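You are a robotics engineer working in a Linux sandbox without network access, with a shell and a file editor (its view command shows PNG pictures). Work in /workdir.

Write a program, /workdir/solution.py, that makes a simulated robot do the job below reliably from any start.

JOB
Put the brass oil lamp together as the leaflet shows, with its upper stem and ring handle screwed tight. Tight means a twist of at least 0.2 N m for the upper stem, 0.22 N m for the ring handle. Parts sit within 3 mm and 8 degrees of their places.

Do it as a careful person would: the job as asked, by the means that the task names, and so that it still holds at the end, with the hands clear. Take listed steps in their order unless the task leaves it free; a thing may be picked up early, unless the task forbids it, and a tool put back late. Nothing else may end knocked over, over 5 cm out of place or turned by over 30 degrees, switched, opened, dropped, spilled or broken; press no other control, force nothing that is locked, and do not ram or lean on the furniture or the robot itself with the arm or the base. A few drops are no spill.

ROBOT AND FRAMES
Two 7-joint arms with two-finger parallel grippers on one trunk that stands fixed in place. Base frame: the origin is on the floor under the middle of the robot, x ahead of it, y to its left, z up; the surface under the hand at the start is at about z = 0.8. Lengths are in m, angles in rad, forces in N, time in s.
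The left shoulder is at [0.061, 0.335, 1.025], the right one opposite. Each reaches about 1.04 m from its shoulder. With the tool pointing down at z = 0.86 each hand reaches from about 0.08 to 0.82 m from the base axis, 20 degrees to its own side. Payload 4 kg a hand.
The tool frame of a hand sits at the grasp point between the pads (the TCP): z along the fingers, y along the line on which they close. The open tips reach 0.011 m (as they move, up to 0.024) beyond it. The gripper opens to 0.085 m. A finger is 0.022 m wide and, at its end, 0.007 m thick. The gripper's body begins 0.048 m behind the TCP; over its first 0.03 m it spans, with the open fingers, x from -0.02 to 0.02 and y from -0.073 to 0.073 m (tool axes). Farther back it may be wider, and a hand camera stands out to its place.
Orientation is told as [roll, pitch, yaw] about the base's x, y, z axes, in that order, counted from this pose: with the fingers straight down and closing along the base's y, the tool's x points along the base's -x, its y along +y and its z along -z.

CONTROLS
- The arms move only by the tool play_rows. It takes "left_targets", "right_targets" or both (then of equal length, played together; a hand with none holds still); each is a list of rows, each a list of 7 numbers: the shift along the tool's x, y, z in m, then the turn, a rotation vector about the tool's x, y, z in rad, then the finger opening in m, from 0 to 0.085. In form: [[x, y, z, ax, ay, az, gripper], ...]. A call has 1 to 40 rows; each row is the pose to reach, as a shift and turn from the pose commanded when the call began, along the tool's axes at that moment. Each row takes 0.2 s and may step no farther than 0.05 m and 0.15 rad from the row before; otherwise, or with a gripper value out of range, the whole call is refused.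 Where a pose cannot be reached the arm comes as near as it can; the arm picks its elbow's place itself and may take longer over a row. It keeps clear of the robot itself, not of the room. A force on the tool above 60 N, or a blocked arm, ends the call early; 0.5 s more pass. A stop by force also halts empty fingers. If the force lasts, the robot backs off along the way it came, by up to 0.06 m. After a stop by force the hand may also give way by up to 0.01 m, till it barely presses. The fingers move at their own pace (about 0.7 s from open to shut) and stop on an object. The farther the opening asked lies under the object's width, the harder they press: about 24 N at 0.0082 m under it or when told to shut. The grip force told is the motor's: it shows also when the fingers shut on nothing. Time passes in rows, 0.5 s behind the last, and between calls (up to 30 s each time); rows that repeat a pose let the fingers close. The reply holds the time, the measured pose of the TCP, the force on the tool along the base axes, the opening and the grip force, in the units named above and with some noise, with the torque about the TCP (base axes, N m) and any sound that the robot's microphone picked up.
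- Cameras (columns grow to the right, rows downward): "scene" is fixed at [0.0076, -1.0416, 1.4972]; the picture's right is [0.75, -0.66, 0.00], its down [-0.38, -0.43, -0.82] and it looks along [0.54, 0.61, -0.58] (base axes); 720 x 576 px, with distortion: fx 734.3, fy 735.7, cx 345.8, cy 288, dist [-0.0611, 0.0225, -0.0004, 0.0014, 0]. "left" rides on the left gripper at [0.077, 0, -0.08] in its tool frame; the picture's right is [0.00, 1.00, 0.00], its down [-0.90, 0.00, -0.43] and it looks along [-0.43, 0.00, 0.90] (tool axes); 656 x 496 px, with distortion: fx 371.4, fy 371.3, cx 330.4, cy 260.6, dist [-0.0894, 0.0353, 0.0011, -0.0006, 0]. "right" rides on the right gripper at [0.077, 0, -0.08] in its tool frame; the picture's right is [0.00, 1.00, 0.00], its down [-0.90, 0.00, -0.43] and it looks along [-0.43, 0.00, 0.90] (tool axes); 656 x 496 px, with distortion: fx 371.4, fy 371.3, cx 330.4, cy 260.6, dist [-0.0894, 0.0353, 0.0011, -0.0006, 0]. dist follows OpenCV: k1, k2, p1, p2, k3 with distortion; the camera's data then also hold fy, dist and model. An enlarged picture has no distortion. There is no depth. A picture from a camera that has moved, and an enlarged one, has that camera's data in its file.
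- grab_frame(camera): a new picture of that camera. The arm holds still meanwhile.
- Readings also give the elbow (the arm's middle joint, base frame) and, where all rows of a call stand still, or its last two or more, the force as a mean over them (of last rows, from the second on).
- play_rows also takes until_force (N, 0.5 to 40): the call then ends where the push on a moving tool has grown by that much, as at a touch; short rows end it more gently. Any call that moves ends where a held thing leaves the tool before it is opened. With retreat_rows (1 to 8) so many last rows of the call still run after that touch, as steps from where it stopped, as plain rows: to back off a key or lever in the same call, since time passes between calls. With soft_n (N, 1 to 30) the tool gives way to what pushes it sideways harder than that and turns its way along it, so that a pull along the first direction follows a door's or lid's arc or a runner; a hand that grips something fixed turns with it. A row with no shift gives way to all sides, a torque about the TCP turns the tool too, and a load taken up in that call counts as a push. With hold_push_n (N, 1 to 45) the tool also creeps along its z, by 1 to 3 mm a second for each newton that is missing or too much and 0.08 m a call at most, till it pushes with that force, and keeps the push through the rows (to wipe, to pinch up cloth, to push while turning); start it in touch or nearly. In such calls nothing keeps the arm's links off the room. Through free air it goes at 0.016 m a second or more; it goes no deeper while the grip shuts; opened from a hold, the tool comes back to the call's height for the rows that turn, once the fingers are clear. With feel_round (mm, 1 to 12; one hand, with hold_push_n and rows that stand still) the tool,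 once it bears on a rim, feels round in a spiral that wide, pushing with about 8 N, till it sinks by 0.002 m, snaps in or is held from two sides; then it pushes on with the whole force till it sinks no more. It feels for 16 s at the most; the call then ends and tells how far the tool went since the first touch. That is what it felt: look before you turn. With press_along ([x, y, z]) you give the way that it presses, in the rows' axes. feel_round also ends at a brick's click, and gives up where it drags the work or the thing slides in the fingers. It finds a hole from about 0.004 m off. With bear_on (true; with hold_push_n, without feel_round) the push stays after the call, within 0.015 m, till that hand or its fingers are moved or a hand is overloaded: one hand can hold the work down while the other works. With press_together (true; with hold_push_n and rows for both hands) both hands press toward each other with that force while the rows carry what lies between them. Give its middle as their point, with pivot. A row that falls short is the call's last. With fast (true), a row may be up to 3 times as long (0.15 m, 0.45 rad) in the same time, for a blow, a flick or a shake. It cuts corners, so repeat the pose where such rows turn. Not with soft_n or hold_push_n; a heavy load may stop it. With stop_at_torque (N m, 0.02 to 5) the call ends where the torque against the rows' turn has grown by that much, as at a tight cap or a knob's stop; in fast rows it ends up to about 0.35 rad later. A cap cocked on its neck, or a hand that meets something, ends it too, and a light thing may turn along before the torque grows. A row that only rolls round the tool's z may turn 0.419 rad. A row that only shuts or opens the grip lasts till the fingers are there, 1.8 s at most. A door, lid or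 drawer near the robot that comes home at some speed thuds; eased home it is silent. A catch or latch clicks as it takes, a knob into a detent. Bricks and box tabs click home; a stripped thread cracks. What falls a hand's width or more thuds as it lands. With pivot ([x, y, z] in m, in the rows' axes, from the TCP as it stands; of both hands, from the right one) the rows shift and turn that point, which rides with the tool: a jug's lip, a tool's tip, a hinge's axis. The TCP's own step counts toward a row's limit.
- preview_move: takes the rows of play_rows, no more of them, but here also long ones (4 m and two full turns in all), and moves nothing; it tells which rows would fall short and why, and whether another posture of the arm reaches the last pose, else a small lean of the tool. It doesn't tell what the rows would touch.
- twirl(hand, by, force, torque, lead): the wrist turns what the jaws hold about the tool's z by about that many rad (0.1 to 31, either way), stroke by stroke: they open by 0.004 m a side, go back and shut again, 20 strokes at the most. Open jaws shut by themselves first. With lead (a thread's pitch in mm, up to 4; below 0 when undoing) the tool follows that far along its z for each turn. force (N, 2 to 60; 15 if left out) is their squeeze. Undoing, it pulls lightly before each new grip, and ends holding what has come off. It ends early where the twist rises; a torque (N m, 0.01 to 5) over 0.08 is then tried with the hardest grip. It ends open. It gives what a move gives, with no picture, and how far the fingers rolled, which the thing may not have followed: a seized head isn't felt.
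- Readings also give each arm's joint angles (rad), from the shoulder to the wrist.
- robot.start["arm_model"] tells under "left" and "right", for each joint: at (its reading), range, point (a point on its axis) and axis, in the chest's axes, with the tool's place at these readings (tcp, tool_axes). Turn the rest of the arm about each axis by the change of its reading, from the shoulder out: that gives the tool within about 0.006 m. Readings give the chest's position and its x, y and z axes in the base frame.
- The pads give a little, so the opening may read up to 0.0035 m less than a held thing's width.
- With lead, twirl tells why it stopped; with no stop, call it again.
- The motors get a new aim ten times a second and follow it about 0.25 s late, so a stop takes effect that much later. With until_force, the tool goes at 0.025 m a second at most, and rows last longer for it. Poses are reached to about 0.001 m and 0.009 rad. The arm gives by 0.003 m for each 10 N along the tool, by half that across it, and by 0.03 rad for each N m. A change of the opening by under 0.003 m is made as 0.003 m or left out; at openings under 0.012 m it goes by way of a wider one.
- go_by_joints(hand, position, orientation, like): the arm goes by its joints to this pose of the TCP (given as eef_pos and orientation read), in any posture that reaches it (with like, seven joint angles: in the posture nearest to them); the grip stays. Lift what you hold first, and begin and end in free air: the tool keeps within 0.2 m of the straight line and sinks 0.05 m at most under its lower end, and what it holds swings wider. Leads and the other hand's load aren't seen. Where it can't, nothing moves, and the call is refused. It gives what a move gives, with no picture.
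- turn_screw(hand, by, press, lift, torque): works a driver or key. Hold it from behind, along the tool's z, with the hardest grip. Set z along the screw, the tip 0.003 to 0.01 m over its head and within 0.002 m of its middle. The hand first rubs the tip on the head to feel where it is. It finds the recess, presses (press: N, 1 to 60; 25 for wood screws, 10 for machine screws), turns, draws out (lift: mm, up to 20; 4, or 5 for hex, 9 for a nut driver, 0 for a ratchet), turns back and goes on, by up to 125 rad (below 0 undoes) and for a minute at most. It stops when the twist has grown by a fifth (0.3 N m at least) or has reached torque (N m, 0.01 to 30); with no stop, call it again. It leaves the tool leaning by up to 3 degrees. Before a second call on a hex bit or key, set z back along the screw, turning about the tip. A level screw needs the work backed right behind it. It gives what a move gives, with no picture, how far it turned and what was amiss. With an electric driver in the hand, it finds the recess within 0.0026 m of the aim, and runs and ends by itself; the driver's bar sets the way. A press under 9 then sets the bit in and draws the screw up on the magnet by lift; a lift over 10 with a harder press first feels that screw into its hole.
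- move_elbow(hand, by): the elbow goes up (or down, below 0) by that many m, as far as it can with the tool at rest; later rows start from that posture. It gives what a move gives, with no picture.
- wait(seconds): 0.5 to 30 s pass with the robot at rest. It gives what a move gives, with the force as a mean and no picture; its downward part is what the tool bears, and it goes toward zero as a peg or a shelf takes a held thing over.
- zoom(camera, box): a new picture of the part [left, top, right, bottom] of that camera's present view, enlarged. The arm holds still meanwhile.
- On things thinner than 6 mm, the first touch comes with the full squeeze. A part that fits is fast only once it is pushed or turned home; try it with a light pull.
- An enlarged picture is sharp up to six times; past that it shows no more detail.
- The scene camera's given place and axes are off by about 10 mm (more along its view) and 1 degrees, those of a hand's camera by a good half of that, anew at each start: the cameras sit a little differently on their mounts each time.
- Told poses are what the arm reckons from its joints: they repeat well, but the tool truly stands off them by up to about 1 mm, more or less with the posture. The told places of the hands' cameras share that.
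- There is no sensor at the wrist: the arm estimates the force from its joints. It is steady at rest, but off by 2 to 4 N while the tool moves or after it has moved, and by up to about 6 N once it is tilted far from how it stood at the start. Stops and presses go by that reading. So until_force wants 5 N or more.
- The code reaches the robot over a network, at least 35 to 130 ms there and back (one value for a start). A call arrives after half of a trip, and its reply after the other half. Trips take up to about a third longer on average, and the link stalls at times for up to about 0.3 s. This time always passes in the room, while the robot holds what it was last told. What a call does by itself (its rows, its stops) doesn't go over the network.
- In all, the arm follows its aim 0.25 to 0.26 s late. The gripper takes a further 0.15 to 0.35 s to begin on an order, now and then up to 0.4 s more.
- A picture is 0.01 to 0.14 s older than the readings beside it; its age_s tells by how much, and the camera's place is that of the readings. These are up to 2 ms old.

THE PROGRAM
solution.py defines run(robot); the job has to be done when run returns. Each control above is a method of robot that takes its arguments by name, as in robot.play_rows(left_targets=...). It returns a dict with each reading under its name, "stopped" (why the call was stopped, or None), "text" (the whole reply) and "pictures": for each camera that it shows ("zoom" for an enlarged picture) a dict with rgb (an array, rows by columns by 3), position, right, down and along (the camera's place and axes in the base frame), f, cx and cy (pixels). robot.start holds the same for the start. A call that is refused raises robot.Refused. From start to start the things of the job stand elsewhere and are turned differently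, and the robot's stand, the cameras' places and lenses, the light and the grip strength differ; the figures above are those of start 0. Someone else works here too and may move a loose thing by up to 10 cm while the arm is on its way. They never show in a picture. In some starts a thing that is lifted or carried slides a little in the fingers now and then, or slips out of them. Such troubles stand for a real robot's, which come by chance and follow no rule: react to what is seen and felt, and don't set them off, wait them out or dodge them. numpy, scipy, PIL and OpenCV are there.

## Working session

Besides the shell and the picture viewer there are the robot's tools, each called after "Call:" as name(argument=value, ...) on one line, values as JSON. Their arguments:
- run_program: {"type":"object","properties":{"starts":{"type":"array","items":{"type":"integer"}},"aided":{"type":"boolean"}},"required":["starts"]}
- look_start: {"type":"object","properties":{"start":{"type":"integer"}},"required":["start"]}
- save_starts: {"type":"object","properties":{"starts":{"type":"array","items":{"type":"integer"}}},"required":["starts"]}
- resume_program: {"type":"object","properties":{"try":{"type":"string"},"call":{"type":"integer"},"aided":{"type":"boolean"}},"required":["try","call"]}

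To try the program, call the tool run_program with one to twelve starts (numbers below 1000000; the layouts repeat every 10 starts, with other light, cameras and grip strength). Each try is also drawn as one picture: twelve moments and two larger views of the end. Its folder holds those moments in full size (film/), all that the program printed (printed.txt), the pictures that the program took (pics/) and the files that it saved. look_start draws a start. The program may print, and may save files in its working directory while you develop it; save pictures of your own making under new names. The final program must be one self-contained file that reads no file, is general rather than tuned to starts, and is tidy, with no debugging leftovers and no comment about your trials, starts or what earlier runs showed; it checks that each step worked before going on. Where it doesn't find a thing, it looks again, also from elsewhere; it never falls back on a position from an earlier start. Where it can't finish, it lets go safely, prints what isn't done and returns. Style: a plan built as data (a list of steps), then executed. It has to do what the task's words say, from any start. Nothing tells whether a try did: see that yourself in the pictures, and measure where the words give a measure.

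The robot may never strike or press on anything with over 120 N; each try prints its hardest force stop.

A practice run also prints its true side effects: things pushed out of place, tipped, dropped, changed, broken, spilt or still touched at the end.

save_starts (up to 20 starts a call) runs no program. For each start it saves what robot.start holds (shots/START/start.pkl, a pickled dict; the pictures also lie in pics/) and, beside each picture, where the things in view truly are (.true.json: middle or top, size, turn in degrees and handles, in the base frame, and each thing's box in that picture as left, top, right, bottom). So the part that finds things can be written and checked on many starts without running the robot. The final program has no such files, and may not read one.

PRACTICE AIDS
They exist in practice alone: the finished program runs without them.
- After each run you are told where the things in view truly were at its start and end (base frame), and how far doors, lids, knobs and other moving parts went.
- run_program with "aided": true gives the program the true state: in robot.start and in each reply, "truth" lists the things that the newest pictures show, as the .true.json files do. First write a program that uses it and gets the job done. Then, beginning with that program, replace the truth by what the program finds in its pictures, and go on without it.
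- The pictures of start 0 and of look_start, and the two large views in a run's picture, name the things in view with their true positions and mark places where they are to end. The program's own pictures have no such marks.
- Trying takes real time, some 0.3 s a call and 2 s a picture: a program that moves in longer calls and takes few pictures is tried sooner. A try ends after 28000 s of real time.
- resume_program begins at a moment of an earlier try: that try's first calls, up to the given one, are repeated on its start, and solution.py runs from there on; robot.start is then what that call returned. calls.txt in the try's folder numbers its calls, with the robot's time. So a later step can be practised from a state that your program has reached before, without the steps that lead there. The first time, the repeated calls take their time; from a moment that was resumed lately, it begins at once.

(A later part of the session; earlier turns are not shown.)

```bash
cd /workdir && cat src/k_grasp.py && cat tmp/t64.py && cat src/o_place.py && cat src/q_run.py
```

```text
# ---------------------------------------------------------------- ways to hold a part

PAD_HALF, PAD_LENGTH = 11 * MM, 37 * MM


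@dataclass
class Holds:
    """Tool poses in a part's frame with the widths held and how poor each is; any of turns may be applied to them."""
    poses: np.ndarray
    widths: np.ndarray
    costs: np.ndarray
    turns: np.ndarray

    def __getitem__(self, some):
        return Holds(self.poses[some], self.widths[some], self.costs[some], self.turns)

    def fitting(self, kind):
        """Those with which nothing but the pads comes near the part, the best first."""
        fits, openings = np.zeros(len(self.poses), bool), np.ceil(self.widths / MM) * MM + 3 * MM
        for opening in np.unique(openings):
            fits[openings == opening] = hand_room(self.poses[openings == opening], opening, kind.shape.cloud(2.5 * MM), 2 * MM) > 1 * MM
        return self[fits][np.argsort(self.costs[fits])]


def look_alikes(kind, steps=24):
    """The turns of a sort of part that make no difference to a grip."""
    count = kind.turns or steps
    turns = spin(np.arange(count) * 2 * np.pi / count)
    return np.r_[turns, turns @ pose(np.diag([1.0, -1.0, -1.0]), UP * kind.height)] if kind.flips else turns


def as_resting(thing):
    """The look-alike of a thing's pose that comes nearest to one of its sort's resting rotations."""
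    poses = thing.T @ look_alikes(thing.kind, 360)
    return poses[(poses[:, 2, :3] @ np.array(resting(thing.kind))[:, 2].T).max(1).argmax()]


@functools.cache
def grasps(kind, rough=False):
    """The holds by a sort of part's listed grips, from all sides."""
    rows, offsets = [], MM * np.array(list(itertools.product((-8, -5, -2.5, 0, 2.5, 5, 8), (2, 3.5, 5.5, 8, 13))))
    for (width, closing, low, high), pitch in itertools.product([*kind.grips, *kind.rough_grips * rough], range(-120, 181, 5)):
        tip, spots = fingertip(width * MM), np.outer(np.linspace(low, high, 5) * MM, UP)
        middle = pose(rot(UP * (closing - 90) * DEG) @ TOOL_DOWN @ rot(pitch * DEG * EY), spots[2])
        for across, depth in offsets[pitch % 2::2]:
            G = middle @ pose(p=(across, 0, depth - tip))
            x, _, z = apply(inv(G), spots).T
            touch = ramp(np.minimum(PAD_HALF - np.abs(x), tip - z), 0, 4.5 * MM).mean()
            if touch > 0.35:
                cost = 2.5 * (1 - touch) + 10 * abs(across) + 0.25 * min(abs(pitch - 44) * DEG, 1.5)
                rows.append((G, width * MM, cost))
    return Holds(*map(np.array, zip(*rows)), look_alikes(kind)).fitting(kind)


def pinches(thing, batches=12, count=1000):
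    """Holds from above for a thing as it lies, wherever the two pads meet it squarely; good enough to shift it."""
    chance, T, shape = np.random.default_rng(0), as_resting(thing), thing.kind.shape
    points, found = shape.cloud(max(1.5 * MM, shape.radius / 20)).astype(np.float32), []
    for _ in range(batches):
        yaw, tilt, across, depth = chance.uniform((0, -50 * DEG, -9 * MM, 2 * MM), (2 * np.pi, 70 * DEG, 9 * MM, 12 * MM), (count, 4)).T
        lean = rot(np.outer(chance.normal(0, 7 * DEG, count), EX))
        tips = inv(T) @ tool_pose(apply(T, chance.choice(points, count)), yaw, tilt) @ pose(lean, np.c_[across, 0 * yaw, depth])
        x, y, z = np.moveaxis((points - tips[:, None, :3, 3].astype(np.float32)) @ tips[:, :3, :3].astype(np.float32), 2, 0)
        margin = np.minimum(PAD_HALF - np.abs(x), np.minimum(-z, PAD_LENGTH + z))
        ends, margins, centres = [], [], []
        for side in (y, -y):
            ends.append(np.where(margin > 0, side, -1).max(1))
            touched = (margin > 0) & (side > ends[-1][:, None] - 0.3 * MM)
            margins.append(np.where(touched, margin, 0).max(1))
            centres.append(np.c_[(x * touched).sum(1), (z * touched).sum(1)] / np.maximum(touched.sum(1), 1)[:, None])
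        widths, margins = sum(ends), np.minimum(*margins)
        skew = np.linalg.norm(centres[0] - centres[1], axis=1) / np.maximum(widths, 5 * MM)
        good = (margins > 2 * MM) & (skew < 0.25) & (widths > 3.5 * MM) & (widths < WIDE_OPEN - 6 * MM)
        shift = np.c_[0 * yaw, (ends[0] - ends[1]) / 2, -fingertip(np.clip(widths, 0, WIDE_OPEN))]
        found.append([part[good] for part in (tips @ pose(p=shift), widths, 1.5 + 4 * skew + 2 * ramp(margins, 6 * MM, 2 * MM))])
    return Holds(*map(np.concatenate, zip(*found)), np.eye(4)[None]).fitting(thing.kind)


# ---------------------------------------------------------------- choosing how to take a part and put it down

BACK_OFF = np.array([8, 18, 30, 45]) * MM
OVER_GROUND, BESIDE_THINGS = 0.8 * MM, 1.5 * MM


@dataclass
class Goal:
    """Poses at which a part is held, how far it goes straight up from them, and a cost for the tool's poses there."""
    poses: np.ndarray
    rise: float
    cost: callable = lambda tools: 0.0


@dataclass
class Stance:
    """How the hand stands at a part: it comes or goes open by way of back, and laden by way of above."""
    cost: float
    tool: np.ndarray
    part: np.ndarray
    opening: float
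    back: np.ndarray
    above: np.ndarray
    q_back: np.ndarray
    q_above: np.ndarray


class Stances:
    """All the ways in which one arm can hold a part at a goal."""

    def __init__(self, bench, arm, thing, goal, holds, widths):
        self.bench, self.arm, self.kind, poses = bench, arm, thing.kind, goal.poses
        self.poses, self.rise, self.widths = poses, goal.rise, widths
        self.tools = poses @ holds[:, None]
        middles = (poses @ pose(p=thing.kind.shape.middle))[:, :3, 3]
        lowest = np.array([(tools[:, 2, :3] @ self.corners(n).T).min(1) + tools[:, 2, 3] for n, tools in enumerate(self.tools)])
        free = lowest > bench.ground(middles, -0.015) + OVER_GROUND
        _, first, group = np.unique(np.c_[holds[:, :3, :3].reshape(-1, 9), widths].round(3) + 0.0, True, True, axis=0)
        reach = np.full((len(first), len(poses)), np.inf)
        np.minimum.at(reach, group.ravel(), np.where(free, 0, np.inf))
        for some in np.array_split(np.argwhere(reach == 0), 1 + reach.size // 2000):
            reach[tuple(some.T)] = self.reaches(self.tools[first[some[:, 0]], some[:, 1]])[1].min(1) if len(some) else 0
        self.rough = np.where(free, reach[group.ravel()] + goal.cost(self.tools), np.inf)
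        self.bound = self.rough.min(1)
        points = np.concatenate([bench.cloud([thing]), Space.of_arm(arm.other, arm.other.rest, Space.MARGIN)])
        away = cKDTree(middles).query(points)[0]
        self.points = np.r_[points[away < 0.08], thin_out(points[(away >= 0.08) & (away < 0.45)], 8 * MM)]
        self.tree = cKDTree(self.points)
        self.found = {}

    def corners(self, n):
        return hand_corners(round(self.widths[n] + 2 * MM, 3))

    def reaches(self, tools):
        """Postures for tool poses with their costs; those that the arm has failed to get to cost more."""
        q, low = self.arm.chain.postures(tools)
        high = self.arm.chain.postures(shifted(tools, UP * self.rise))[1]
        shunned = sum(2 * ramp(effort(q, other), 1.0, 0.3) for other in self.arm.shunned)
        across = 3 * ramp(SIDE[self.arm.hand] * tools[:, 1:2, 3], -0.15, -0.35)
        return q, (low + high) / 2 + 0.08 * effort(q, self.arm.q) + across + shunned

    def best(self, n):
        """The best stance with the n-th hold, or None."""
        if n not in self.found:
            self.found[n] = self.search(n)
        return self.found[n]

    def search(self, n):
        options = np.argsort(self.rough[n])[:min(40, np.isfinite(self.rough[n]).sum())]
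        clear = self.bench.above_ground(self.tools[n, options], self.corners(n))
        options, clear = options[clear > OVER_GROUND], clear[clear > OVER_GROUND]
        room = hand_room(self.tools[n, options], self.widths[n] + 6 * MM, self.points, 10 * MM)
        costs = np.where(room > BESIDE_THINGS, self.rough[n, options] + ramp(clear, 5 * MM, OVER_GROUND) ** 2, np.inf)
        bounds, best = costs + self.cramped(room), None
        for k in np.argsort(bounds)[:4]:
            if bounds[k] < (best.cost if best else np.inf):
                stance = self.checked(n, options[k], costs[k])
                best = stance if stance and (not best or stance.cost < best.cost) else best
        return best

    @staticmethod
    def cramped(room):
        return ramp(room, 10 * MM, BESIDE_THINGS) ** 2

    def follow(self, q, tools):
        """The postures along these tool poses if they are easy and free, else None."""
        chain = self.arm.chain
        path = chain.follow(q, tools)
        if path is None or np.isinf(chain.strain(path)).any():
            return None
        return path if self.tree.query(chain.spine(path), distance_upper_bound=0.08)[0].min() > 0.07 else None

    def checked(self, n, k, base_cost):
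        tool, width = self.tools[n, k], self.widths[n]
        above = shifted(tool, np.outer(np.linspace(0, self.rise, 2 + int(self.rise / 0.015)), UP))
        laden = hand_room(above, width, self.points, 10 * MM).min()
        (q,), (costs,) = self.reaches(tool[None])
        paths = (self.follow(start, above[[0, len(above) // 2, -1]]) for start in q[np.argsort(costs)[:min(3, np.isfinite(costs).sum())]])
        rising = next((path for path in paths if path is not None), None) if laden > BESIDE_THINGS else None
        if rising is None:
            return None
        own, best = apply(self.poses[k], self.kind.shape.cloud(3 * MM)), None
        ways = [(-tool[:3, 2], 0.0), (UP, 0.1)]
        ways += [(tool[:3, 0], 0.5), (-tool[:3, 0], 0.5)] if self.rise == 0 else []
        for spare, (way, extra) in itertools.product((18 * MM, 11 * MM, 6 * MM), ways):
            cost = base_cost + extra + 0.7 * ramp(spare, 18 * MM, 6 * MM) ** 2
            if best and cost + self.cramped(laden) >= best.cost:
                continue
            opening, back = min(width + spare, WIDE_OPEN), shifted(tool, np.outer(np.r_[0, BACK_OFF], way))
            room = min(hand_room(back, opening, self.points, 10 * MM).min(), hand_room(back[1:], opening, own, 3 * MM).min() * 4,
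                       self.bench.above_ground(back, hand_corners(opening)).min() * 10, laden)
            cost += self.cramped(room)
            leaving = self.follow(rising[0], back[-1:]) if room > BESIDE_THINGS and not (best and cost >= best.cost) else None
            if leaving is not None:
                best = Stance(cost, tool, self.poses[k], opening, back[-1], above[-1], leaving[-1], rising[-1])
        return best


@dataclass
class Transfer:
    cost: float
    arm: Arm
    thing: Thing
    hold: np.ndarray
    width: float
    pick: Stance
    place: Stance


def plan_transfer(bench, arm, thing, holds, goals, beat=np.inf):
    """The best way for one arm to take a thing by one of these holds to one of these goals, or None."""
    T = as_resting(thing)
    lever = np.cross(T[2, :3], thing.kind.shape.cloud(3 * MM).mean(0) - (holds.poses @ pose(p=0.012 * UP))[:, :3, 3])
    costs = holds.costs + np.linalg.norm(lever, axis=1) / 0.05 * (abs(T[2, 2]) < 0.8 or len(holds.turns) == 1)
    tried = sum((holds.poses[:, :3, :3] * hold[:3, :3]).sum((1, 2)) > 1 + 2 * np.cos(30 * DEG)
                for kind, hand, hold in bench.tried if kind is thing.kind and hand == arm.hand)
    costs = costs + 0.6 * tried ** 2
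    picks, best = Stances(bench, arm, thing, Goal(T @ holds.turns, 0.035), holds.poses, holds.widths), None
    for goal in goals:
        some = [n for n in np.nonzero(costs + picks.bound < beat)[0] if picks.found.get(n, True)]
        if not some:
            break
        places = Stances(bench, arm, thing, goal, holds.poses[some], holds.widths[some])
        bound = (costs + picks.bound)[some] + places.bound
        for m in np.argsort(bound):
            if bound[m] >= beat:
                break
            n = some[m]
            pick = picks.best(n)
            place = pick and costs[n] + pick.cost + places.bound[m] < beat and places.best(m)
            cost = costs[n] + pick.cost + place.cost + 0.15 * max(effort(pick.q_above, place.q_above) - 1.5, 0) if place else np.inf
            if cost < beat:
                best = Transfer(cost, arm, thing, holds.poses[n], holds.widths[n], pick, place)
                beat = 0.9 * best.cost - 0.1
    return best
from dev import *
import dev
dev.VERBOSE=True
for s in sys.argv[1:]:
    f=glob.glob(f'runs/{s}/state_*_s13.pkl')+glob.glob(f'runs/{s}/state_*_s14.pkl')
    if not f: continue
    b,arms=restore(sorted(f)[-1],None)
    ring=b.part(RING)
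    print(s,sorted(f)[-1][-12:],'bar',round(heading(b.part(BAR).T)/DEG),'skew %.1f'%(bar_skew(b)/DEG),b.spot[:2].round(2))
    for a in arms.values():
        st=bracing(b,a,PLAN[15].thread.brace)
        print('    ',a.hand,st and (round(st.cost,2),st.tool[:3,2].round(2),round(st.opening*1000)))
for f in sorted(glob.glob('runs/048_start60/state_*_trouble.pkl'))[:1]: pass


# ---------------------------------------------------------------- room on the table

RING_TOP, FOOT_ROOM = 0.285, 0.075
YAWS = spin(np.arange(24) * np.pi / 12)


def lamp_spot(bench, arms):
    """A place for the foot on the bare table, near enough for a hand to come straight down on the lamp's top.

    Where the foot stands now will do if that is nearly as good as any.
    """
    y, back = (g.ravel() for g in np.meshgrid(np.arange(-0.16, 0.161, 0.005), np.arange(0.075, 0.26, 0.005)))
    spots = np.c_[np.polyval(bench.edge, y) + back, y, np.full(len(y), bench.table)]
    away = np.linalg.norm(spots - bench.part(FOOT).T[:3, 3], axis=1)
    cost = np.min([arm.chain.postures(tool_pose(spots + RING_TOP * UP, 0, 0))[1].min(1) for arm in arms.values()], 0)
    cost += 0.6 * ramp(back, 0.11, 0.075) + 2 * np.abs(y - bench.part(FOOT).T[1, 3]) - 0.2 * (away < 4 * MM)
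    cost[bench.ground(spots, FOOT.shape.high[0] + 5 * MM) > bench.table] = np.inf
    if len(bench.clutter):
        cost += 5 * ramp(cKDTree(bench.clutter[:, :2]).query(spots[:, :2])[0], 0.2, 0.08) ** 2
    for thing in bench.things:
        if thing.kind is not FOOT:
            room = reach_of(thing, spots)
            cost += 0.6 * (room < FOOT_ROOM) + 0.15 * ramp(room, FOOT_ROOM + 0.03, FOOT_ROOM)
    if np.isinf(cost.min()):
        raise Trouble("the table has no free place for the foot within reach")
    return spots[cost.argmin()]


def reach_of(thing, spots):
    """How near a thing comes to each of these spots, seen from above."""
    return cKDTree(apply(thing.T, thing.kind.shape.cloud(3 * MM))[:, :2]).query(spots[..., :2])[0]


def free_spots(bench, thing, count=4):
    """Level places with room round them where a thing can be put for a while, each with its cost."""
    radius, grid = thing.kind.shape.radius, field_points(0.015).reshape(-1, 2)
    spots = np.c_[grid, bench.ground(np.c_[grid, grid[:, 0]], radius + 3 * MM)]
    points = np.concatenate([bench.clutter] + [apply(T, shape.cloud(6 * MM)) for shape, T in bench.bodies([thing])[len(bench.mats):]])
    room = np.minimum(cKDTree(points[:, :2]).query(grid)[0], np.linalg.norm(grid - bench.spot[:2], axis=1) - FOOT_ROOM - 0.01) - radius
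    inside = spots[:, 0] - np.polyval(bench.edge, spots[:, 1]) - radius
    cost = 2 * ramp(room, 0.07, 0.005) ** 2 + ramp(inside, 0.08, 0.02) + 3 * np.abs(spots[:, 0] - 0.58) + np.linalg.norm(spots - thing.middle, axis=1)
    level = spots[:, 2] == bench.ground(spots, -min(radius + 3 * MM, 0.04))
    cost[(room < 0.005) | (inside < 0.02) | (np.abs(spots[:, 1]) > 0.42) | (spots[:, 0] > 0.8) | ~level] = np.inf
    for _ in range(count):
        if np.isfinite(cost.min()):
            spot = spots[cost.argmin()]
            yield spot, cost.min()
            cost[np.linalg.norm(spots - spot, axis=1) < 0.08] = np.inf


def table_goals(bench, thing):
    """Free places on the table for a thing, with the poses in which it can rest there; the more upright the better."""
    kind = thing.kind
    for spot, cost in free_spots(bench, thing):
        lying = [grounded(bench, kind, R @ turn[:3, :3], spot) for R in resting(kind)[kind is WICK:]
                 for turn in look_alikes(kind, 1)[:None if kind.turns and abs(R[2, 2]) < 0.99 else 1]]
        poses = np.concatenate([pose(p=spot) @ YAWS @ pose(p=-spot) @ T for T in lying])
        poses = poses[bench.above_ground(poses, kind.shape.vertices) > -1 * MM]
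        yield Goal(poses, 0.03, lambda tools, costs=cost + 3 * angle_between(poses[:, :3, 2], UP): costs)


# ---------------------------------------------------------------- carrying out the plan

ATTEMPTS = 7


def get_bearings(bench, arms, step):
    """Frees the hands from tight places, and looks for the parts that have gone astray or that a step needs."""
    for arm in arms.values():
        withdraw(arm)
    lost = bench.drop_lost()
    if lost or step.kind in bench.missing:
        search(bench, arms, lost)


def next_step(bench):
    return next((step for step in PLAN if step not in bench.done), None)


def carry_out(bench, arms):
    """Does the steps in their order; after a setback it goes back to the first one that is not done."""
    setbacks = dict.fromkeys(PLAN, 0)
    while step := next_step(bench):
        try:
            get_bearings(bench, arms, step)
            step = next_step(bench)
            bench.done[step] = step.action(bench, arms, step)
            bench.tried.clear()
            checkpoint("s%d" % PLAN.index(step), (bench, arms))  # dev
        except Trouble as trouble:
            print(f"Setback ({step}): {trouble}")
            note("SETBACK", step, trouble), checkpoint("trouble", (bench, arms))  # dev
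            setbacks[step] += 1
            if setbacks[step] == ATTEMPTS:
                raise


def give_up(bench, arms):
    """Puts down what the hands hold and takes them away."""
    for arm in arms.values():
        with contextlib.suppress(Trouble):
            withdraw(arm)
        for unload in (put_away, put_straight_down):
            with contextlib.suppress(Trouble):
                if arm.load:
                    unload(bench, arm)
        with contextlib.suppress(Trouble):
            if arm.rest is not None:
                make_way(bench, arm)


def run(robot):
    robot = Recorder(robot)  # dev
    bench, readings = Bench(), dict(robot.start)
    arms = {hand: Arm(robot, hand, readings) for hand in HANDS}
    arms["left"].other, arms["right"].other = arms["right"], arms["left"]
    readings.pop("pictures")  # dev
    try:
        survey(bench, arms)
        checkpoint("survey", (bench, arms))  # dev
        carry_out(bench, arms)
        print("The lamp is together.")
    except Trouble as trouble:
        give_up(bench, arms)
        print(f"Gave up: {trouble}. Not done: {'; '.join(str(step) for step in PLAN if step not in bench.done)}.")
```

```bash
cd /workdir && cat src/c_parts.py && cat tmp/sim.py && cat tmp/all.sh
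```

```text
# ---------------------------------------------------------------- the lamp's parts, in mm, each standing upright

@dataclass(eq=False)
class Kind:
    """A sort of part.

    grips: (width, heading of the closing line in degrees, lowest and highest place that the pads touch).
    turns: how many turns about its axis look alike, 0 for a round part.
    brass: the heights between which it always shows brass.
    rough_grips: further grips, good enough to shift it but not to mount it.
    """
    name: str
    shape: Shape
    grips: list
    turns: int = 0
    flips: bool = False
    count: int = 1
    brass: tuple = (0, 200)
    rough_grips: tuple = ()

    @property
    def height(self):
        return self.shape.high[2]


def font_lofts():
    lofts = [lathe([(4.3, 0), (14.7, 0), (24.4, 6), (27.5, 15.6), (26.5, 24), (25.1, 40), (21.8, 40), (21.8, 6),
                    (7, 6), (7, 34), (4.3, 34)])]
    for quarter in spin(np.arange(4) * np.pi / 2):
        lofts += [apply(quarter, loft) for loft in (
            tube((24, 0, 14.9), (42.5, 0, 13.2), 4.7), tube((42.5, 0, 13.2), (55.5, 0, 21), 4.7),
            lathe([(0, 21), (5.7, 21), (9, 25.2), (9, 40), (5.2, 40), (5.2, 29), (0, 29)], 20,
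                  pose(p=CUP_RADIUS * EX)))]
    return lofts


def bar_lofts():
    lofts = [lathe([(4.3, 0), (10, 0), (10, 14.2), (4.3, 14.2)])]
    for x in (SLOT_RADIUS / MM, -SLOT_RADIUS / MM):
        lofts += [prism(oblong(21.9, 2.8, np.sign(x) * 30.9), 3, 9.2),
                  prism(oblong(5.3, 12.2, x), 0.6, 16, pocket=(oblong(2.35, 8.4, x), 3))]
    return lofts


def ring_lofts():
    around = np.arange(16) * np.pi / 8
    return [lathe([(4.4, 0), (10.9, 0), (10.9, 11.8), (5.9, 18), (0, 18), (0, 10), (4.4, 10)], 24),
            lathe(np.c_[16 + 3.25 * np.cos(around), 3.25 * np.sin(around)], 32, pose(rot(EX * np.pi / 2), UP * 34.9 * MM))]


def shade_lofts():
    half = [(7.6, 12.1), (23.8, 28.3), (26.7, 49.9), (19.9, 65.5)]
    on_edge = pose(np.array([[0.0, 0, 1], [1, 0, 0], [0, 1, 0]]))
    return [prism(half + [(0, 72.5)] + [(-y, z) for y, z in half[::-1]], -0.95, 0.95, on_edge),
            prism(oblong(7.5, 6.05, 0, 6.05), -1.95, 1.95, on_edge)]


CUP_RADIUS, SLOT_RADIUS = 58 * MM, 58 * MM

FOOT = Kind("lamp foot", Shape(lathe(
    [(0, 0), (64.6, 0), (64.8, 3.8), (64.1, 6.2), (52, 13.1), (23, 20), (15.7, 23.7), (16.1, 26.1), (16.3, 27.7),
     (3.6, 27.7), (3.6, 171), (3, 172), (0, 172)], 48)), [(7.8, 0, 125, 145)])
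BALUSTER = Kind("baluster", Shape(lathe(
    [(4.4, 0), (13.8, 0), (14, 3.9), (8.9, 7), (14.4, 14), (14.8, 17.6), (8.9, 31), (12.8, 33.8), (13, 38),
     (4.4, 38)])), [(32.5, 0, 13, 19)])
PAN = Kind("drip pan", Shape(lathe(
    [(4.4, 0), (30, 0), (53.7, 7.6), (54.1, 8.3), (52.8, 8.1), (30, 2), (12.1, 2), (12.1, 15.8), (4.4, 15.8)], 48)),
    [(24.2, 0, 7, 16)])
BEAD = Kind("brass bead", Shape(lathe([(4.4, 0), (9, 0), (13.2, 5), (13.2, 13), (9, 18), (4.4, 18)])),
            [(27, 0, 6, 12)], flips=True)
FONT = Kind("oil font", Shape(*font_lofts()), [(55.4, 45, 15, 24)], turns=4)
WICK = Kind("wick holder", Shape(lathe(
    [(0, 0), (2.7, 0), (4.55, 2), (4.55, 12), (7.75, 12), (7.75, 25.6), (3.3, 28.3), (3.3, 34), (2, 36.5), (0, 36.5)], 24)),
    [(15.8, 0, 13, 25)], count=4, brass=(0, 28))
LID = Kind("font lid", Shape(lathe([(4.4, 0), (25.8, 0), (26, 2.8), (20.2, 7.7), (10, 10), (10, 20), (4.4, 20)])),
           [(20, 0, 12, 20)])
STEM = Kind("upper stem", Shape(lathe(
    [(4, 0), (12.9, 0), (12.9, 16.1), (6.8, 20), (10.5, 27.7), (6.8, 34.2), (11.9, 37), (11.9, 40), (3.75, 40),
     (3.75, 75), (3, 76), (0, 76), (0, 12), (4, 12)], 24)), [(26.2, 0, 7, 16), (7.6, 0, 48, 62)])
BAR = Kind("shade bar", Shape(*bar_lofts()), [(20, 90, 3, 13)], turns=2)
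COLLAR = Kind("fluted collar", Shape(
    lathe([(4.8, 1.6), (9.4, 1.6), (14.4, 4.8), (14.4, 11.2), (13.7, 12), (4.8, 12)], 32, flutes=(8, 0.128)),
    lathe([(4.4, 1), (5.4, 0), (8.9, 0), (8.9, 1.6), (4.4, 1.6)])), [(27, 22.5, 5.5, 11.5), (29, 0, 5.5, 11.5)], turns=8)
RING = Kind("ring handle", Shape(*ring_lofts()), [(22, 90, 3, 11), (22, 0, 2, 10), (6.4, 90, 46, 53)], turns=2,
            rough_grips=((38.5, 0, 34, 36),))
SHADE = Kind("lamp shade", Shape(*shade_lofts()), [(2, 0, 50, 62)], turns=2, count=2, brass=(13, 74))
KINDS = (FOOT, FONT, PAN, BAR, SHADE, LID, STEM, RING, BALUSTER, BEAD, COLLAR, WICK)


@dataclass(eq=False)
class Thing:
    """One part: its pose, the part that bears it once mounted, whether it has gone astray, and the turns that it was screwed."""
    kind: Kind
    T: np.ndarray
    host: "Thing" = None
    lost: bool = False
    wound: float = 0.0

    @property
    def body(self):
        return self.kind.shape, self.T

    @property
    def middle(self):
        return apply(self.T, self.kind.shape.middle)

    @property
    def corners(self):
        return apply(self.T, self.kind.shape.vertices)


# ---------------------------------------------------------------- the gripper, in its tool frame

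CAMERA = pose(rot(rotvec(np.array([[0, -0.9026, -0.4305], [1, 0, 0], [0, -0.4305, 0.9026]]))), (0.077, 0.0, -0.081))
WIDE_OPEN = 0.085


def fingertip(gap):
    """How far beyond the TCP the fingers reach."""
    return np.sqrt(0.05706 ** 2 - (0.0375 - (WIDE_OPEN - gap) / 2) ** 2) - 0.032


def gripper_boxes(gap):
    """Lower and upper corners of boxes that hold the half of the hand at positive y."""
    tip, y = fingertip(gap) / MM, gap / 2 / MM
    boxes = [((-11, y, tip - 38), (11, y + 7.5, tip)),
             ((-8, y, tip - 38), (8, y + 13.5, tip - 12)),
             ((-14, y + 1, tip - 58), (14, y + 32, tip - 36)),
             ((-20, min(y + 1, 7 + y / 3), -48), (20, y + 22, tip - 42)),
             ((-21, -75, -82), (21, 75, -47)),
             ((-54, -30, -122), (0, 30, -78)),
             ((0, -25, -120), (97, 25, -77)),
             ((0, -50, -165), (93, 50, -130)),
             ((-46, -46, -330), (46, 46, -82))]
    return np.moveaxis(np.array(boxes, np.float32), 1, 0) * MM


@functools.cache
def finger_shape(gap_mm, boxes=3):
    """The fingers, or with more of the boxes the whole hand."""
    low, high = gripper_boxes(gap_mm * MM)[:, :boxes] / MM
    return Shape(*[prism(oblong((b[0] - a[0]) / 2 + 1.5, (b[1] - a[1]) / 2 + 0.7, 0, side * (a[1] + b[1]) / 2), a[2], b[2] + 1.5)
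                   for a, b in zip(low, high) for side in (1, -1)])


def open_pads():
    """The two pads of the open hand, with their rounded ends."""
    around = np.linspace(0, np.pi / 2, 6)
    corner = np.c_[5.55 + 5.25 * np.cos(around), 5.35 + 5.25 * np.sin(around)]
    outline = np.r_[[(10.8, -26.9)], corner, corner[::-1] * (-1, 1), [(-10.8, -26.9)]]
    return Shape(*[prism(outline, y, y + 6.75, pose(rot(EX * np.pi / 2))) for y in (42.8, -49.55)])


def fingers_in(view):
    """The fingers that stand in a hand camera's own picture."""
    return [(finger_shape(round(view.gap / MM)), view.tool)]


def hand_room(tools, gap, points, most=30 * MM):
    """For each tool pose, how far the hand stays from the nearest of these points; below zero if it is inside."""
    low, high = gripper_boxes(gap)
    room = np.full(len(tools), most)
    points = points.astype(np.float32)
    for first in range(0, len(tools), 40):
        T = tools[first:first + 40].astype(np.float32)
        local = (points - T[:, None, :3, 3]) @ T[:, :3, :3]
        local[..., 1] = np.abs(local[..., 1])
        k, n = np.nonzero(((local > low.min(0) - most) & (local < high.max(0) + most)).all(-1))
        out = np.maximum(low - local[k, n, None], local[k, n, None] - high)
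        distance = np.sqrt((np.maximum(out, 0) ** 2).sum(-1)) + np.minimum(out.max(-1), 0)
        np.minimum.at(room, first + k, distance.min(-1, initial=most))
    return room


@functools.lru_cache(64)
def hand_corners(gap):
    """Corners and edge middles of the hand's boxes."""
    low, high = gripper_boxes(gap)
    mix = np.array(list(itertools.product((0, 1), (0, 1), (0, 0.5, 1))))
    half = (low[:, None] + (high - low)[:, None] * mix).reshape(-1, 3)
    return np.concatenate([half, half * (1, -1, 1)])
"""planner-only run of the whole plan with perfect sight"""
from dev import *
import dev
from tmp.fake import FakeRobot
class Sim(FakeRobot):
    width=0.0
    def play_rows(self,**k):
        h='left' if 'left_targets' in k else 'right'
        r=super().play_rows(**k)
        r[h+'_finger_gap']=max(r[h+'_finger_gap'],self.width if r[h+'_finger_gap']<1e-6 else 0)
        r[h+'_finger_force']=30;r[h+'_moment']=np.zeros(3);r[h+'_force']=np.zeros(3)
        return r
def fake_fit(guesses,*a,**k):
    for g in guesses: g.shown=g.borne=np.array([0.1])
    return np.zeros(3)
def fake_home(self):
    self.arm.robot.width=self.thread.width*MM
    for _ in range(2): self.stroke(0.0,np.pi,0.08,0.3)
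    return True
real_pick=dev.pick
def fake_pick(bench,transfer):
    transfer.arm.robot.width=transfer.width
    return real_pick(bench,transfer)
dev.fit=fake_fit;dev.pick=fake_pick;dev.zoom_on=lambda *a,**k:None;dev.fingers_in=lambda v:[];dev.sight=lambda *a:0.0
dev.check_seats=lambda *a:None;dev.checkpoint=lambda *a:None;dev.spy=lambda a:None;dev.Winder.wind_home=fake_home
dev.find_again=lambda *a:None;dev.Arm.zoom=lambda *a:None
LOG=[]
def lognote(*w):
    if w[0] in ('plan','SETBACK','screw','spot','aside','slots','steady'): LOG.append(' '.join(map(dev._fmt,w)))
dev.note=lognote
def load(L):
    b,arms=restore('tmp/benches/state_0000_%d.pkl'%L,None)
    if b.missing:
        for t in truth(L):
            if KIND[t['name']] in b.missing:
                b.add(truth_thing(t));b.clutter=b.clutter[cKDTree(apply(b.things[-1].T,b.things[-1].kind.shape.cloud(.004))).query(b.clutter)[0]>.025]
    return ready(b,arms)
def ready(b,arms):
    for k,v in Bench().__dict__.items(): b.__dict__.setdefault(k,v)
    for a in arms.values(): a.offset=np.zeros(3)
    sim=Sim(arms)
    b.clutter=b.clutter[b.clutter[:,0]>np.polyval(b.edge,b.clutter[:,1])]
    for a in arms.values(): a.readings.update(sim.put(a,a.q))
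    return b,arms
def go(b,arms):
    LOG.clear();t=time.process_time()
    try:
        with contextlib.redirect_stdout(None): dev.carry_out(b,arms)
        res='ok'
    except Trouble as e: res='FAIL %s: %s'%(dev.next_step(b),e)
    return res,time.process_time()-t
if __name__=='__main__':
    dev.checkpoint=lambda name,st: dev._P(open("tmp/benches/state_0000_%d%s.pkl"%(L,name),"wb")).dump(st)
    dev.Recorder=Sim;Sim.count=0
    for L in map(int,sys.argv[1]):
        b,arms=load(L);res,t=go(b,arms)
        plans=[l for l in LOG if l.startswith('plan')]
        print(L,res,'cpu %.0f'%t,'calls',arms['left'].robot.n,'plans',len(plans),'setbacks',sum(l.startswith('SETB') for l in LOG),flush=True)
        if sys.argv[2:]: print('\n'.join('   '+l for l in LOG if sys.argv[2] in l))
#!/bin/bash
cd /workdir; export OMP_NUM_THREADS=1 OPENBLAS_NUM_THREADS=1
(python3 -m tmp.sim ${1:-01234} $3 > tmp/a.txt 2>&1 & python3 -m tmp.sim ${2:-56789} $3 > tmp/b.txt 2>&1; wait); cat tmp/a.txt tmp/b.txt
```

```bash
cd /workdir && cat src/a_math.py | sed -n 1,93p && cat src/f_chain.py && cat src/g_arm.py
```

```text
"""Puts the brass oil lamp together as its leaflet shows."""
import contextlib
import copy
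import functools
import itertools
from dataclasses import dataclass, field, replace

import cv2
import numpy as np
from scipy import ndimage, stats
from scipy.spatial import ConvexHull, cKDTree
from scipy.spatial.transform import Rotation, Slerp

cv2.setNumThreads(1)

MM = 0.001
DEG = np.pi / 180
EX, EY, UP = np.eye(3)
HANDS = ("left", "right")
SIDE = {"left": 1, "right": -1}


# ---------------------------------------------------------------- poses

def unit(v):
    v = np.asarray(v, float)
    return v / np.maximum(np.linalg.norm(v, axis=-1, keepdims=True), 1e-12)


def ramp(x, zero, one):
    return np.clip((x - zero) / (one - zero), 0, 1)


def rot(vector):
    return Rotation.from_rotvec(vector).as_matrix()


def rotvec(R):
    return Rotation.from_matrix(R).as_rotvec()


def pose(R=np.eye(3), p=(0.0, 0.0, 0.0)):
    """A 4 x 4 pose, or a stack of them."""
    R, p = np.asarray(R), np.asarray(p)
    T = np.zeros(np.broadcast_shapes(R.shape[:-2], p.shape[:-1]) + (4, 4))
    T[..., :3, :3], T[..., :3, 3], T[..., 3, 3] = R, p, 1
    return T


def inv(T):
    R = np.swapaxes(T[..., :3, :3], -1, -2)
    return pose(R, -(R @ T[..., :3, 3:])[..., 0])


def apply(T, points):
    return np.asarray(points) @ T[:3, :3].T + T[:3, 3]


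def shifted(T, by):
    return pose(T[..., :3, :3], T[..., :3, 3] + by)


def spin(angle):
    """A turn about z."""
    return pose(rot(np.multiply.outer(angle, UP)))


def swing(a, b):
    """The shortest rotation that takes direction a to direction b."""
    axis = np.cross(a, b)
    if np.linalg.norm(axis) < 1e-9:
        axis = np.cross(a, (0.6, 0.8, 0.0))
    return rot(unit(axis) * angle_between(a, b))


def angle_between(a, b):
    return np.arccos(np.clip((unit(a) * unit(b)).sum(-1), -1, 1))


def wrap(angle, period=2 * np.pi):
    return (angle + period / 2) % period - period / 2


def heading(T):
    """How far a roughly upright pose is turned about the vertical."""
    return np.arctan2(T[1, 0] - T[0, 1], T[0, 0] + T[1, 1])


def thin_out(points, cell):
    """One point for each cell of a grid."""
    key = np.floor(points / cell).astype(np.int64) @ np.array([1 << 40, 1 << 20, 1])
    return points[np.unique(key, return_index=True)[1]]



# ---------------------------------------------------------------- an arm's kinematics

def euler_zyz(R):
    """Both sets of z-y-z angles of rotations, along a new next to last axis."""
    a, c = np.arctan2(R[..., 1, 2], R[..., 0, 2]), np.arctan2(R[..., 2, 1], -R[..., 2, 0])
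    b = np.arccos(np.clip(R[..., 2, 2], -1, 1))
    return np.stack([np.stack([a, b, c], -1), np.stack([a + np.pi, -b, c + np.pi], -1)], -2)


class Chain:
    """Seven joints: a shoulder and a wrist of three each, with an elbow between."""
    SWIVELS = np.linspace(-0.6, 1.2, 7)

    def __init__(self, model, chest, side):
        T = np.eye(4)
        axes, points = [], []
        for axis, point, angle in zip(unit(model["axis"]), np.array(model["point"]), model["at"]):
            axes.append(T[:3, :3] @ axis)
            points.append(apply(T, point))
            T = T @ pose(p=point) @ pose(rot(-angle * axis)) @ pose(p=-point)
        self.home = T @ pose(rot(rotvec(np.array(model["tool_axes"]).T)), model["tcp"])
        self.axes, self.points, self.chest, self.side = np.array(axes), np.array(points), chest, side
        self.limit = np.array(model["range"])
        self.upper, self.fore, self.hand = np.diff([*self.points[[1, 3, 5], 2], self.home[2, 3]])
        self.shoulder = np.array([*self.points[0, :2], self.points[1, 2]])

    def forward(self, q):
        """Tool poses, joint axes and points on them for a stack of postures."""
        R, t = np.tile(self.chest[:3, :3], (len(q), 1, 1)), np.tile(self.chest[:3, 3], (len(q), 1))
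        turns = rot((q[..., None] * self.axes).reshape(-1, 3)).reshape(-1, 7, 3, 3)
        axes, points = np.empty((2, len(q), 7, 3))
        for j in range(7):
            axes[:, j], points[:, j] = R @ self.axes[j], R @ self.points[j] + t
            R = R @ turns[:, j]
            t = points[:, j] - R @ self.points[j]
        return pose(R, t) @ self.home, axes, points

    def strain(self, q):
        """How awkward postures are; endless beyond the joints' ranges."""
        spare = np.minimum(q - self.limit[:, 0], self.limit[:, 1] - q)
        cost = (ramp(spare, 0.7, 0.1) ** 2).sum(-1) + 0.4 * ramp(np.abs(q[..., 5]), 0.4, 0.1)
        cost += 0.03 * (q[..., [0, 2, 4, 6]] ** 2).sum(-1)
        return np.where((spare > (0.1, 0.1, 0.1, 0.22, 0.1, 0.1, 0.1)).all(-1), cost, np.inf)

    def crowding(self, elbow, wrist):
        """A cost for an elbow or wrist, in the chest's frame, that comes near the trunk or over to the other arm's side."""
        near = np.maximum(ramp(elbow[..., 1] * self.side, 0.27, 0.15) * ramp(elbow[..., 0], 0.38, 0.28),
                          ramp(wrist[..., 1] * self.side, 0.34, 0.24) * ramp(wrist[..., 0], 0.28, 0.19))
        near = np.maximum(near, ramp(wrist[..., 1] * self.side, -0.03, -0.22))
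        return np.where(near < 1, 2 * near ** 2, np.inf)

    def postures(self, tools):
        """For each tool pose, postures that reach it to a few mm, and how awkward each is."""
        T = inv(self.chest) @ tools
        wrist = T[:, :3, 3] - self.hand * T[:, :3, 2] - self.shoulder
        along = unit(wrist)[:, None]
        bend = np.arccos(np.clip(((wrist ** 2).sum(1) - self.upper ** 2 - self.fore ** 2) / (2 * self.upper * self.fore), -1, 1))
        lift = np.arctan2(self.fore * np.sin(bend), self.upper + self.fore * np.cos(bend))[:, None, None]
        above = unit(UP - along * along[..., 2:])
        out = np.cos(self.SWIVELS)[:, None] * above + np.sin(self.SWIVELS)[:, None] * self.side * np.cross(above, along)
        z, y = np.cos(lift) * along + np.sin(lift) * out, np.cross(out, along)
        upper = np.stack([np.cross(y, z), y, z], -1)
        fore = upper @ rot(np.outer(bend, EY))[:, None]
        q = np.empty((len(T), len(self.SWIVELS), 2, 2, 7))
        q[..., :3], q[..., 3] = euler_zyz(upper)[:, :, :, None], bend[:, None, None, None]
        q[..., 4:] = euler_zyz(np.swapaxes(fore, -1, -2) @ (T[:, :3, :3] @ self.home[:3, :3].T)[:, None])[:, :, None]
        q = wrap(q * np.sign(self.axes.sum(1)))
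        crowded = self.crowding(self.shoulder + self.upper * z, (self.shoulder + wrist)[:, None])
        cost = self.strain(q) + (0.35 * (self.SWIVELS - 0.3) ** 2 + crowded)[..., None, None]
        return q.reshape(len(T), -1, 7), cost.reshape(len(T), -1)

    def follow(self, q, tools):
        """The postures that take the tool through these poses with least motion, or None if it falls short."""
        path = []
        for goal in tools:
            for _ in range(14):
                (T,), (axes,), (points,) = self.forward(q[None])
                error = np.r_[goal[:3, 3] - T[:3, 3], 0.3 * rotvec(goal[:3, :3] @ T[:3, :3].T)]
                if np.linalg.norm(error) < 0.3 * MM:
                    break
                J = np.c_[np.cross(axes, T[:3, 3] - points), 0.3 * axes].T
                step = J.T @ np.linalg.solve(J @ J.T + 5e-5 * np.eye(6), error)
                q = q + step * min(1, 0.3 / np.abs(step).max())
            else:
                return None
            if (q < self.limit[:, 0] + 0.04).any() or (q > self.limit[:, 1] - 0.04).any():
                return None
            path.append(q)

    def spine(self, q):
        """Points along the upper arm and the forearm for a stack of postures."""
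        shoulder, elbow, wrist = np.moveaxis(self.forward(q)[2][:, [1, 3, 5], None], 1, 0)
        share = np.linspace(0, 1, 8)[:, None]
        return np.concatenate([shoulder + (elbow - shoulder) * share[3:], elbow + (wrist - elbow) * share[1:]], 1)


# ---------------------------------------------------------------- one arm of the robot

class Trouble(Exception):
    """A move or a check went wrong."""


class Slip(Trouble):
    """The held thing has left the fingers."""


class Refusal(Trouble):
    """The robot would not do as it was told, and has not moved."""


TOOL_DOWN = np.diag([-1.0, 1.0, -1.0])
LOST_HOLD = "left the tool"


def tool_pose(p, yaw, tilt):
    """The tool leaning toward the heading yaw by tilt, with its camera on the upper side."""
    R = spin(np.add(yaw, np.pi))[..., :3, :3] @ TOOL_DOWN @ rot(np.multiply.outer(tilt, EY))
    return pose(R, p)


def between(A, B, step, turn=0.12):
    """Evenly spaced poses on the straight way from A to B, without A."""
    shift, twist = B[:3, 3] - A[:3, 3], rotvec(B[:3, :3] @ A[:3, :3].T)
    count = int(max(1, np.ceil(np.linalg.norm(shift) / step), np.ceil(np.linalg.norm(twist) / turn)))
    share = np.arange(1, count + 1)[:, None] / count
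    return pose(rot(share * twist) @ A[:3, :3], A[:3, 3] + share * shift)


class Arm:
    def __init__(self, robot, hand, readings):
        self.robot, self.hand, self.readings = robot, hand, readings
        chest = pose(np.array(readings["chest axes"]).T, readings["chest position"])
        self.chain = Chain(readings["arm_model"][hand], chest, SIDE[hand])
        self.lens = {key: readings["pictures"][hand][key] for key in ("f", "cx", "cy", "dist")}
        self.mount, self.camera_offset, self.offset = np.eye(4), np.zeros(3), np.zeros(3)
        self.grip, self.gain = WIDE_OPEN, np.ones(3, np.float32)
        self.trail, self.shunned = [], []
        self.load = self.hold = self.origin = self.stance = self.other = self.rest = None

    def read(self, name):
        return np.array(self.readings[f"{self.hand}_{name}"])

    @property
    def told(self):
        return pose(Rotation.from_euler("xyz", self.read("orientation")).as_matrix() @ TOOL_DOWN, self.read("eef_pos"))

    @property
    def T(self):
        return shifted(self.told, self.offset)

    @property
    def q(self):
        return self.read("joint angles")

    @property
    def gap(self):
        return float(self.read("finger_gap"))

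    @property
    def body(self):
        return finger_shape(round(self.gap / MM), None), self.T

    @property
    def roll_left(self):
        """How far the last joint can still roll the tool clockwise."""
        return self.chain.limit[6, 1] - self.q[6] * np.sign(self.chain.axes[6] @ self.chain.home[:3, 2])

    def call(self, control, **arguments):
        """Uses a control, and checks that nothing has stopped it but what was asked to."""
        try:
            reply = getattr(self.robot, control)(**arguments)
        except self.robot.Refused as refusal:
            raise Refusal(f"{control} was refused: {refusal}") from None
        self.readings.update({key: value for key, value in reply.items() if key != "pictures"})
        stopped, thing = reply.get("stopped") or "", self.load
        if thing:
            thing.T = self.T @ self.hold
            if LOST_HOLD in stopped or (self.gap < 2 * MM and thing.kind is not SHADE):
                self.load, thing.lost = None, True
                raise Slip(f"the {thing.kind.name} slipped out of the fingers")
        if stopped and LOST_HOLD not in stopped and not {"until_force", "stop_at_torque", "feel_round"} & set(arguments):
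            raise Trouble(f"the {self.hand} arm was stopped: {stopped}")
        return reply

    def play(self, steps, **options):
        """Plays rows of shifts and turns; tells whether a touch or a twist ended them."""
        rows = np.c_[steps, np.full(len(steps), self.grip)].tolist()
        stopped = self.call("play_rows", **{f"{self.hand}_targets": rows}, **options)["stopped"]
        return bool(stopped) and LOST_HOLD not in stopped

    def rows(self, tools, **options):
        """Takes the tool through these poses; tells whether a touch stopped it."""
        for first in range(0, len(tools), 40):
            D = inv(tools[first - 1] if first else self.T) @ tools[first:first + 40]
            if self.play(np.c_[D[:, :3, 3], rotvec(D[:, :3, :3])], **options):
                return True
        if np.linalg.norm((tools[-1] - self.T)[:3, 3]) > 12 * MM:
            raise Trouble(f"the {self.hand} arm fell short")
        return False

    def line(self, goal, step=0.02, **options):
        return self.rows(between(self.T, goal, step), **options)

    def roll(self, by, step, **options):
        """Turns the tool about its own axis; tells whether a twist stopped it."""
        angles = np.linspace(0, by, 1 + int(np.ceil(abs(by) / step)))[1:]
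        return self.play(np.outer(angles, (0, 0, 0, 0, 0, 1)), **options)

    def fingers(self, opening):
        opening = float(np.clip(opening, 0, WIDE_OPEN))
        if opening != self.grip:
            self.grip = opening
            self.play(np.zeros((1, 6)))
            if self.readings["stopped"]:
                self.play(np.zeros((1, 6)))

    def swing_to(self, q):
        """Goes by the joints to this posture."""
        T = self.chain.forward(q[None])[0][0]
        angles = Rotation.from_matrix(T[:3, :3] @ TOOL_DOWN).as_euler("xyz")
        self.call("go_by_joints", hand=self.hand, position=T[:3, 3].tolist(), orientation=angles.tolist(), like=q.tolist())

    def correct(self, view):
        view.T = shifted(view.told @ self.mount, self.camera_offset + self.offset)
        view.tool, view.gain = shifted(view.told_tool, self.offset), self.gain
        return view

    def frame(self):
        picture = self.call("grab_frame", camera=self.hand)["pictures"][self.hand]
        return self.correct(View(picture, self.hand, self.gap, self.told))

    def zoom(self, centre, radius):
        """An enlarged picture of the ball about centre."""
        lens, size = self.lens, np.array([656, 496])
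        x = apply(inv(self.T @ CAMERA @ self.mount), centre)
        uv = x[:2] / max(x[2], 0.03)
        spread = min(uv @ uv, 1.5)
        uv = uv * (1 + lens["dist"][0] * spread + lens["dist"][1] * spread ** 2) * lens["f"] + (lens["cx"], lens["cy"])
        half = np.clip(lens["f"] * radius / max(x[2], 0.03), 41, 248) * size / size[1]
        uv = np.clip(uv, half, size - half)
        box = np.r_[uv - half, uv + half].round().astype(int).tolist()
        picture = self.call("zoom", camera=self.hand, box=box)["pictures"]["zoom"]
        return self.correct(View(picture, self.hand, self.gap, self.told))
```

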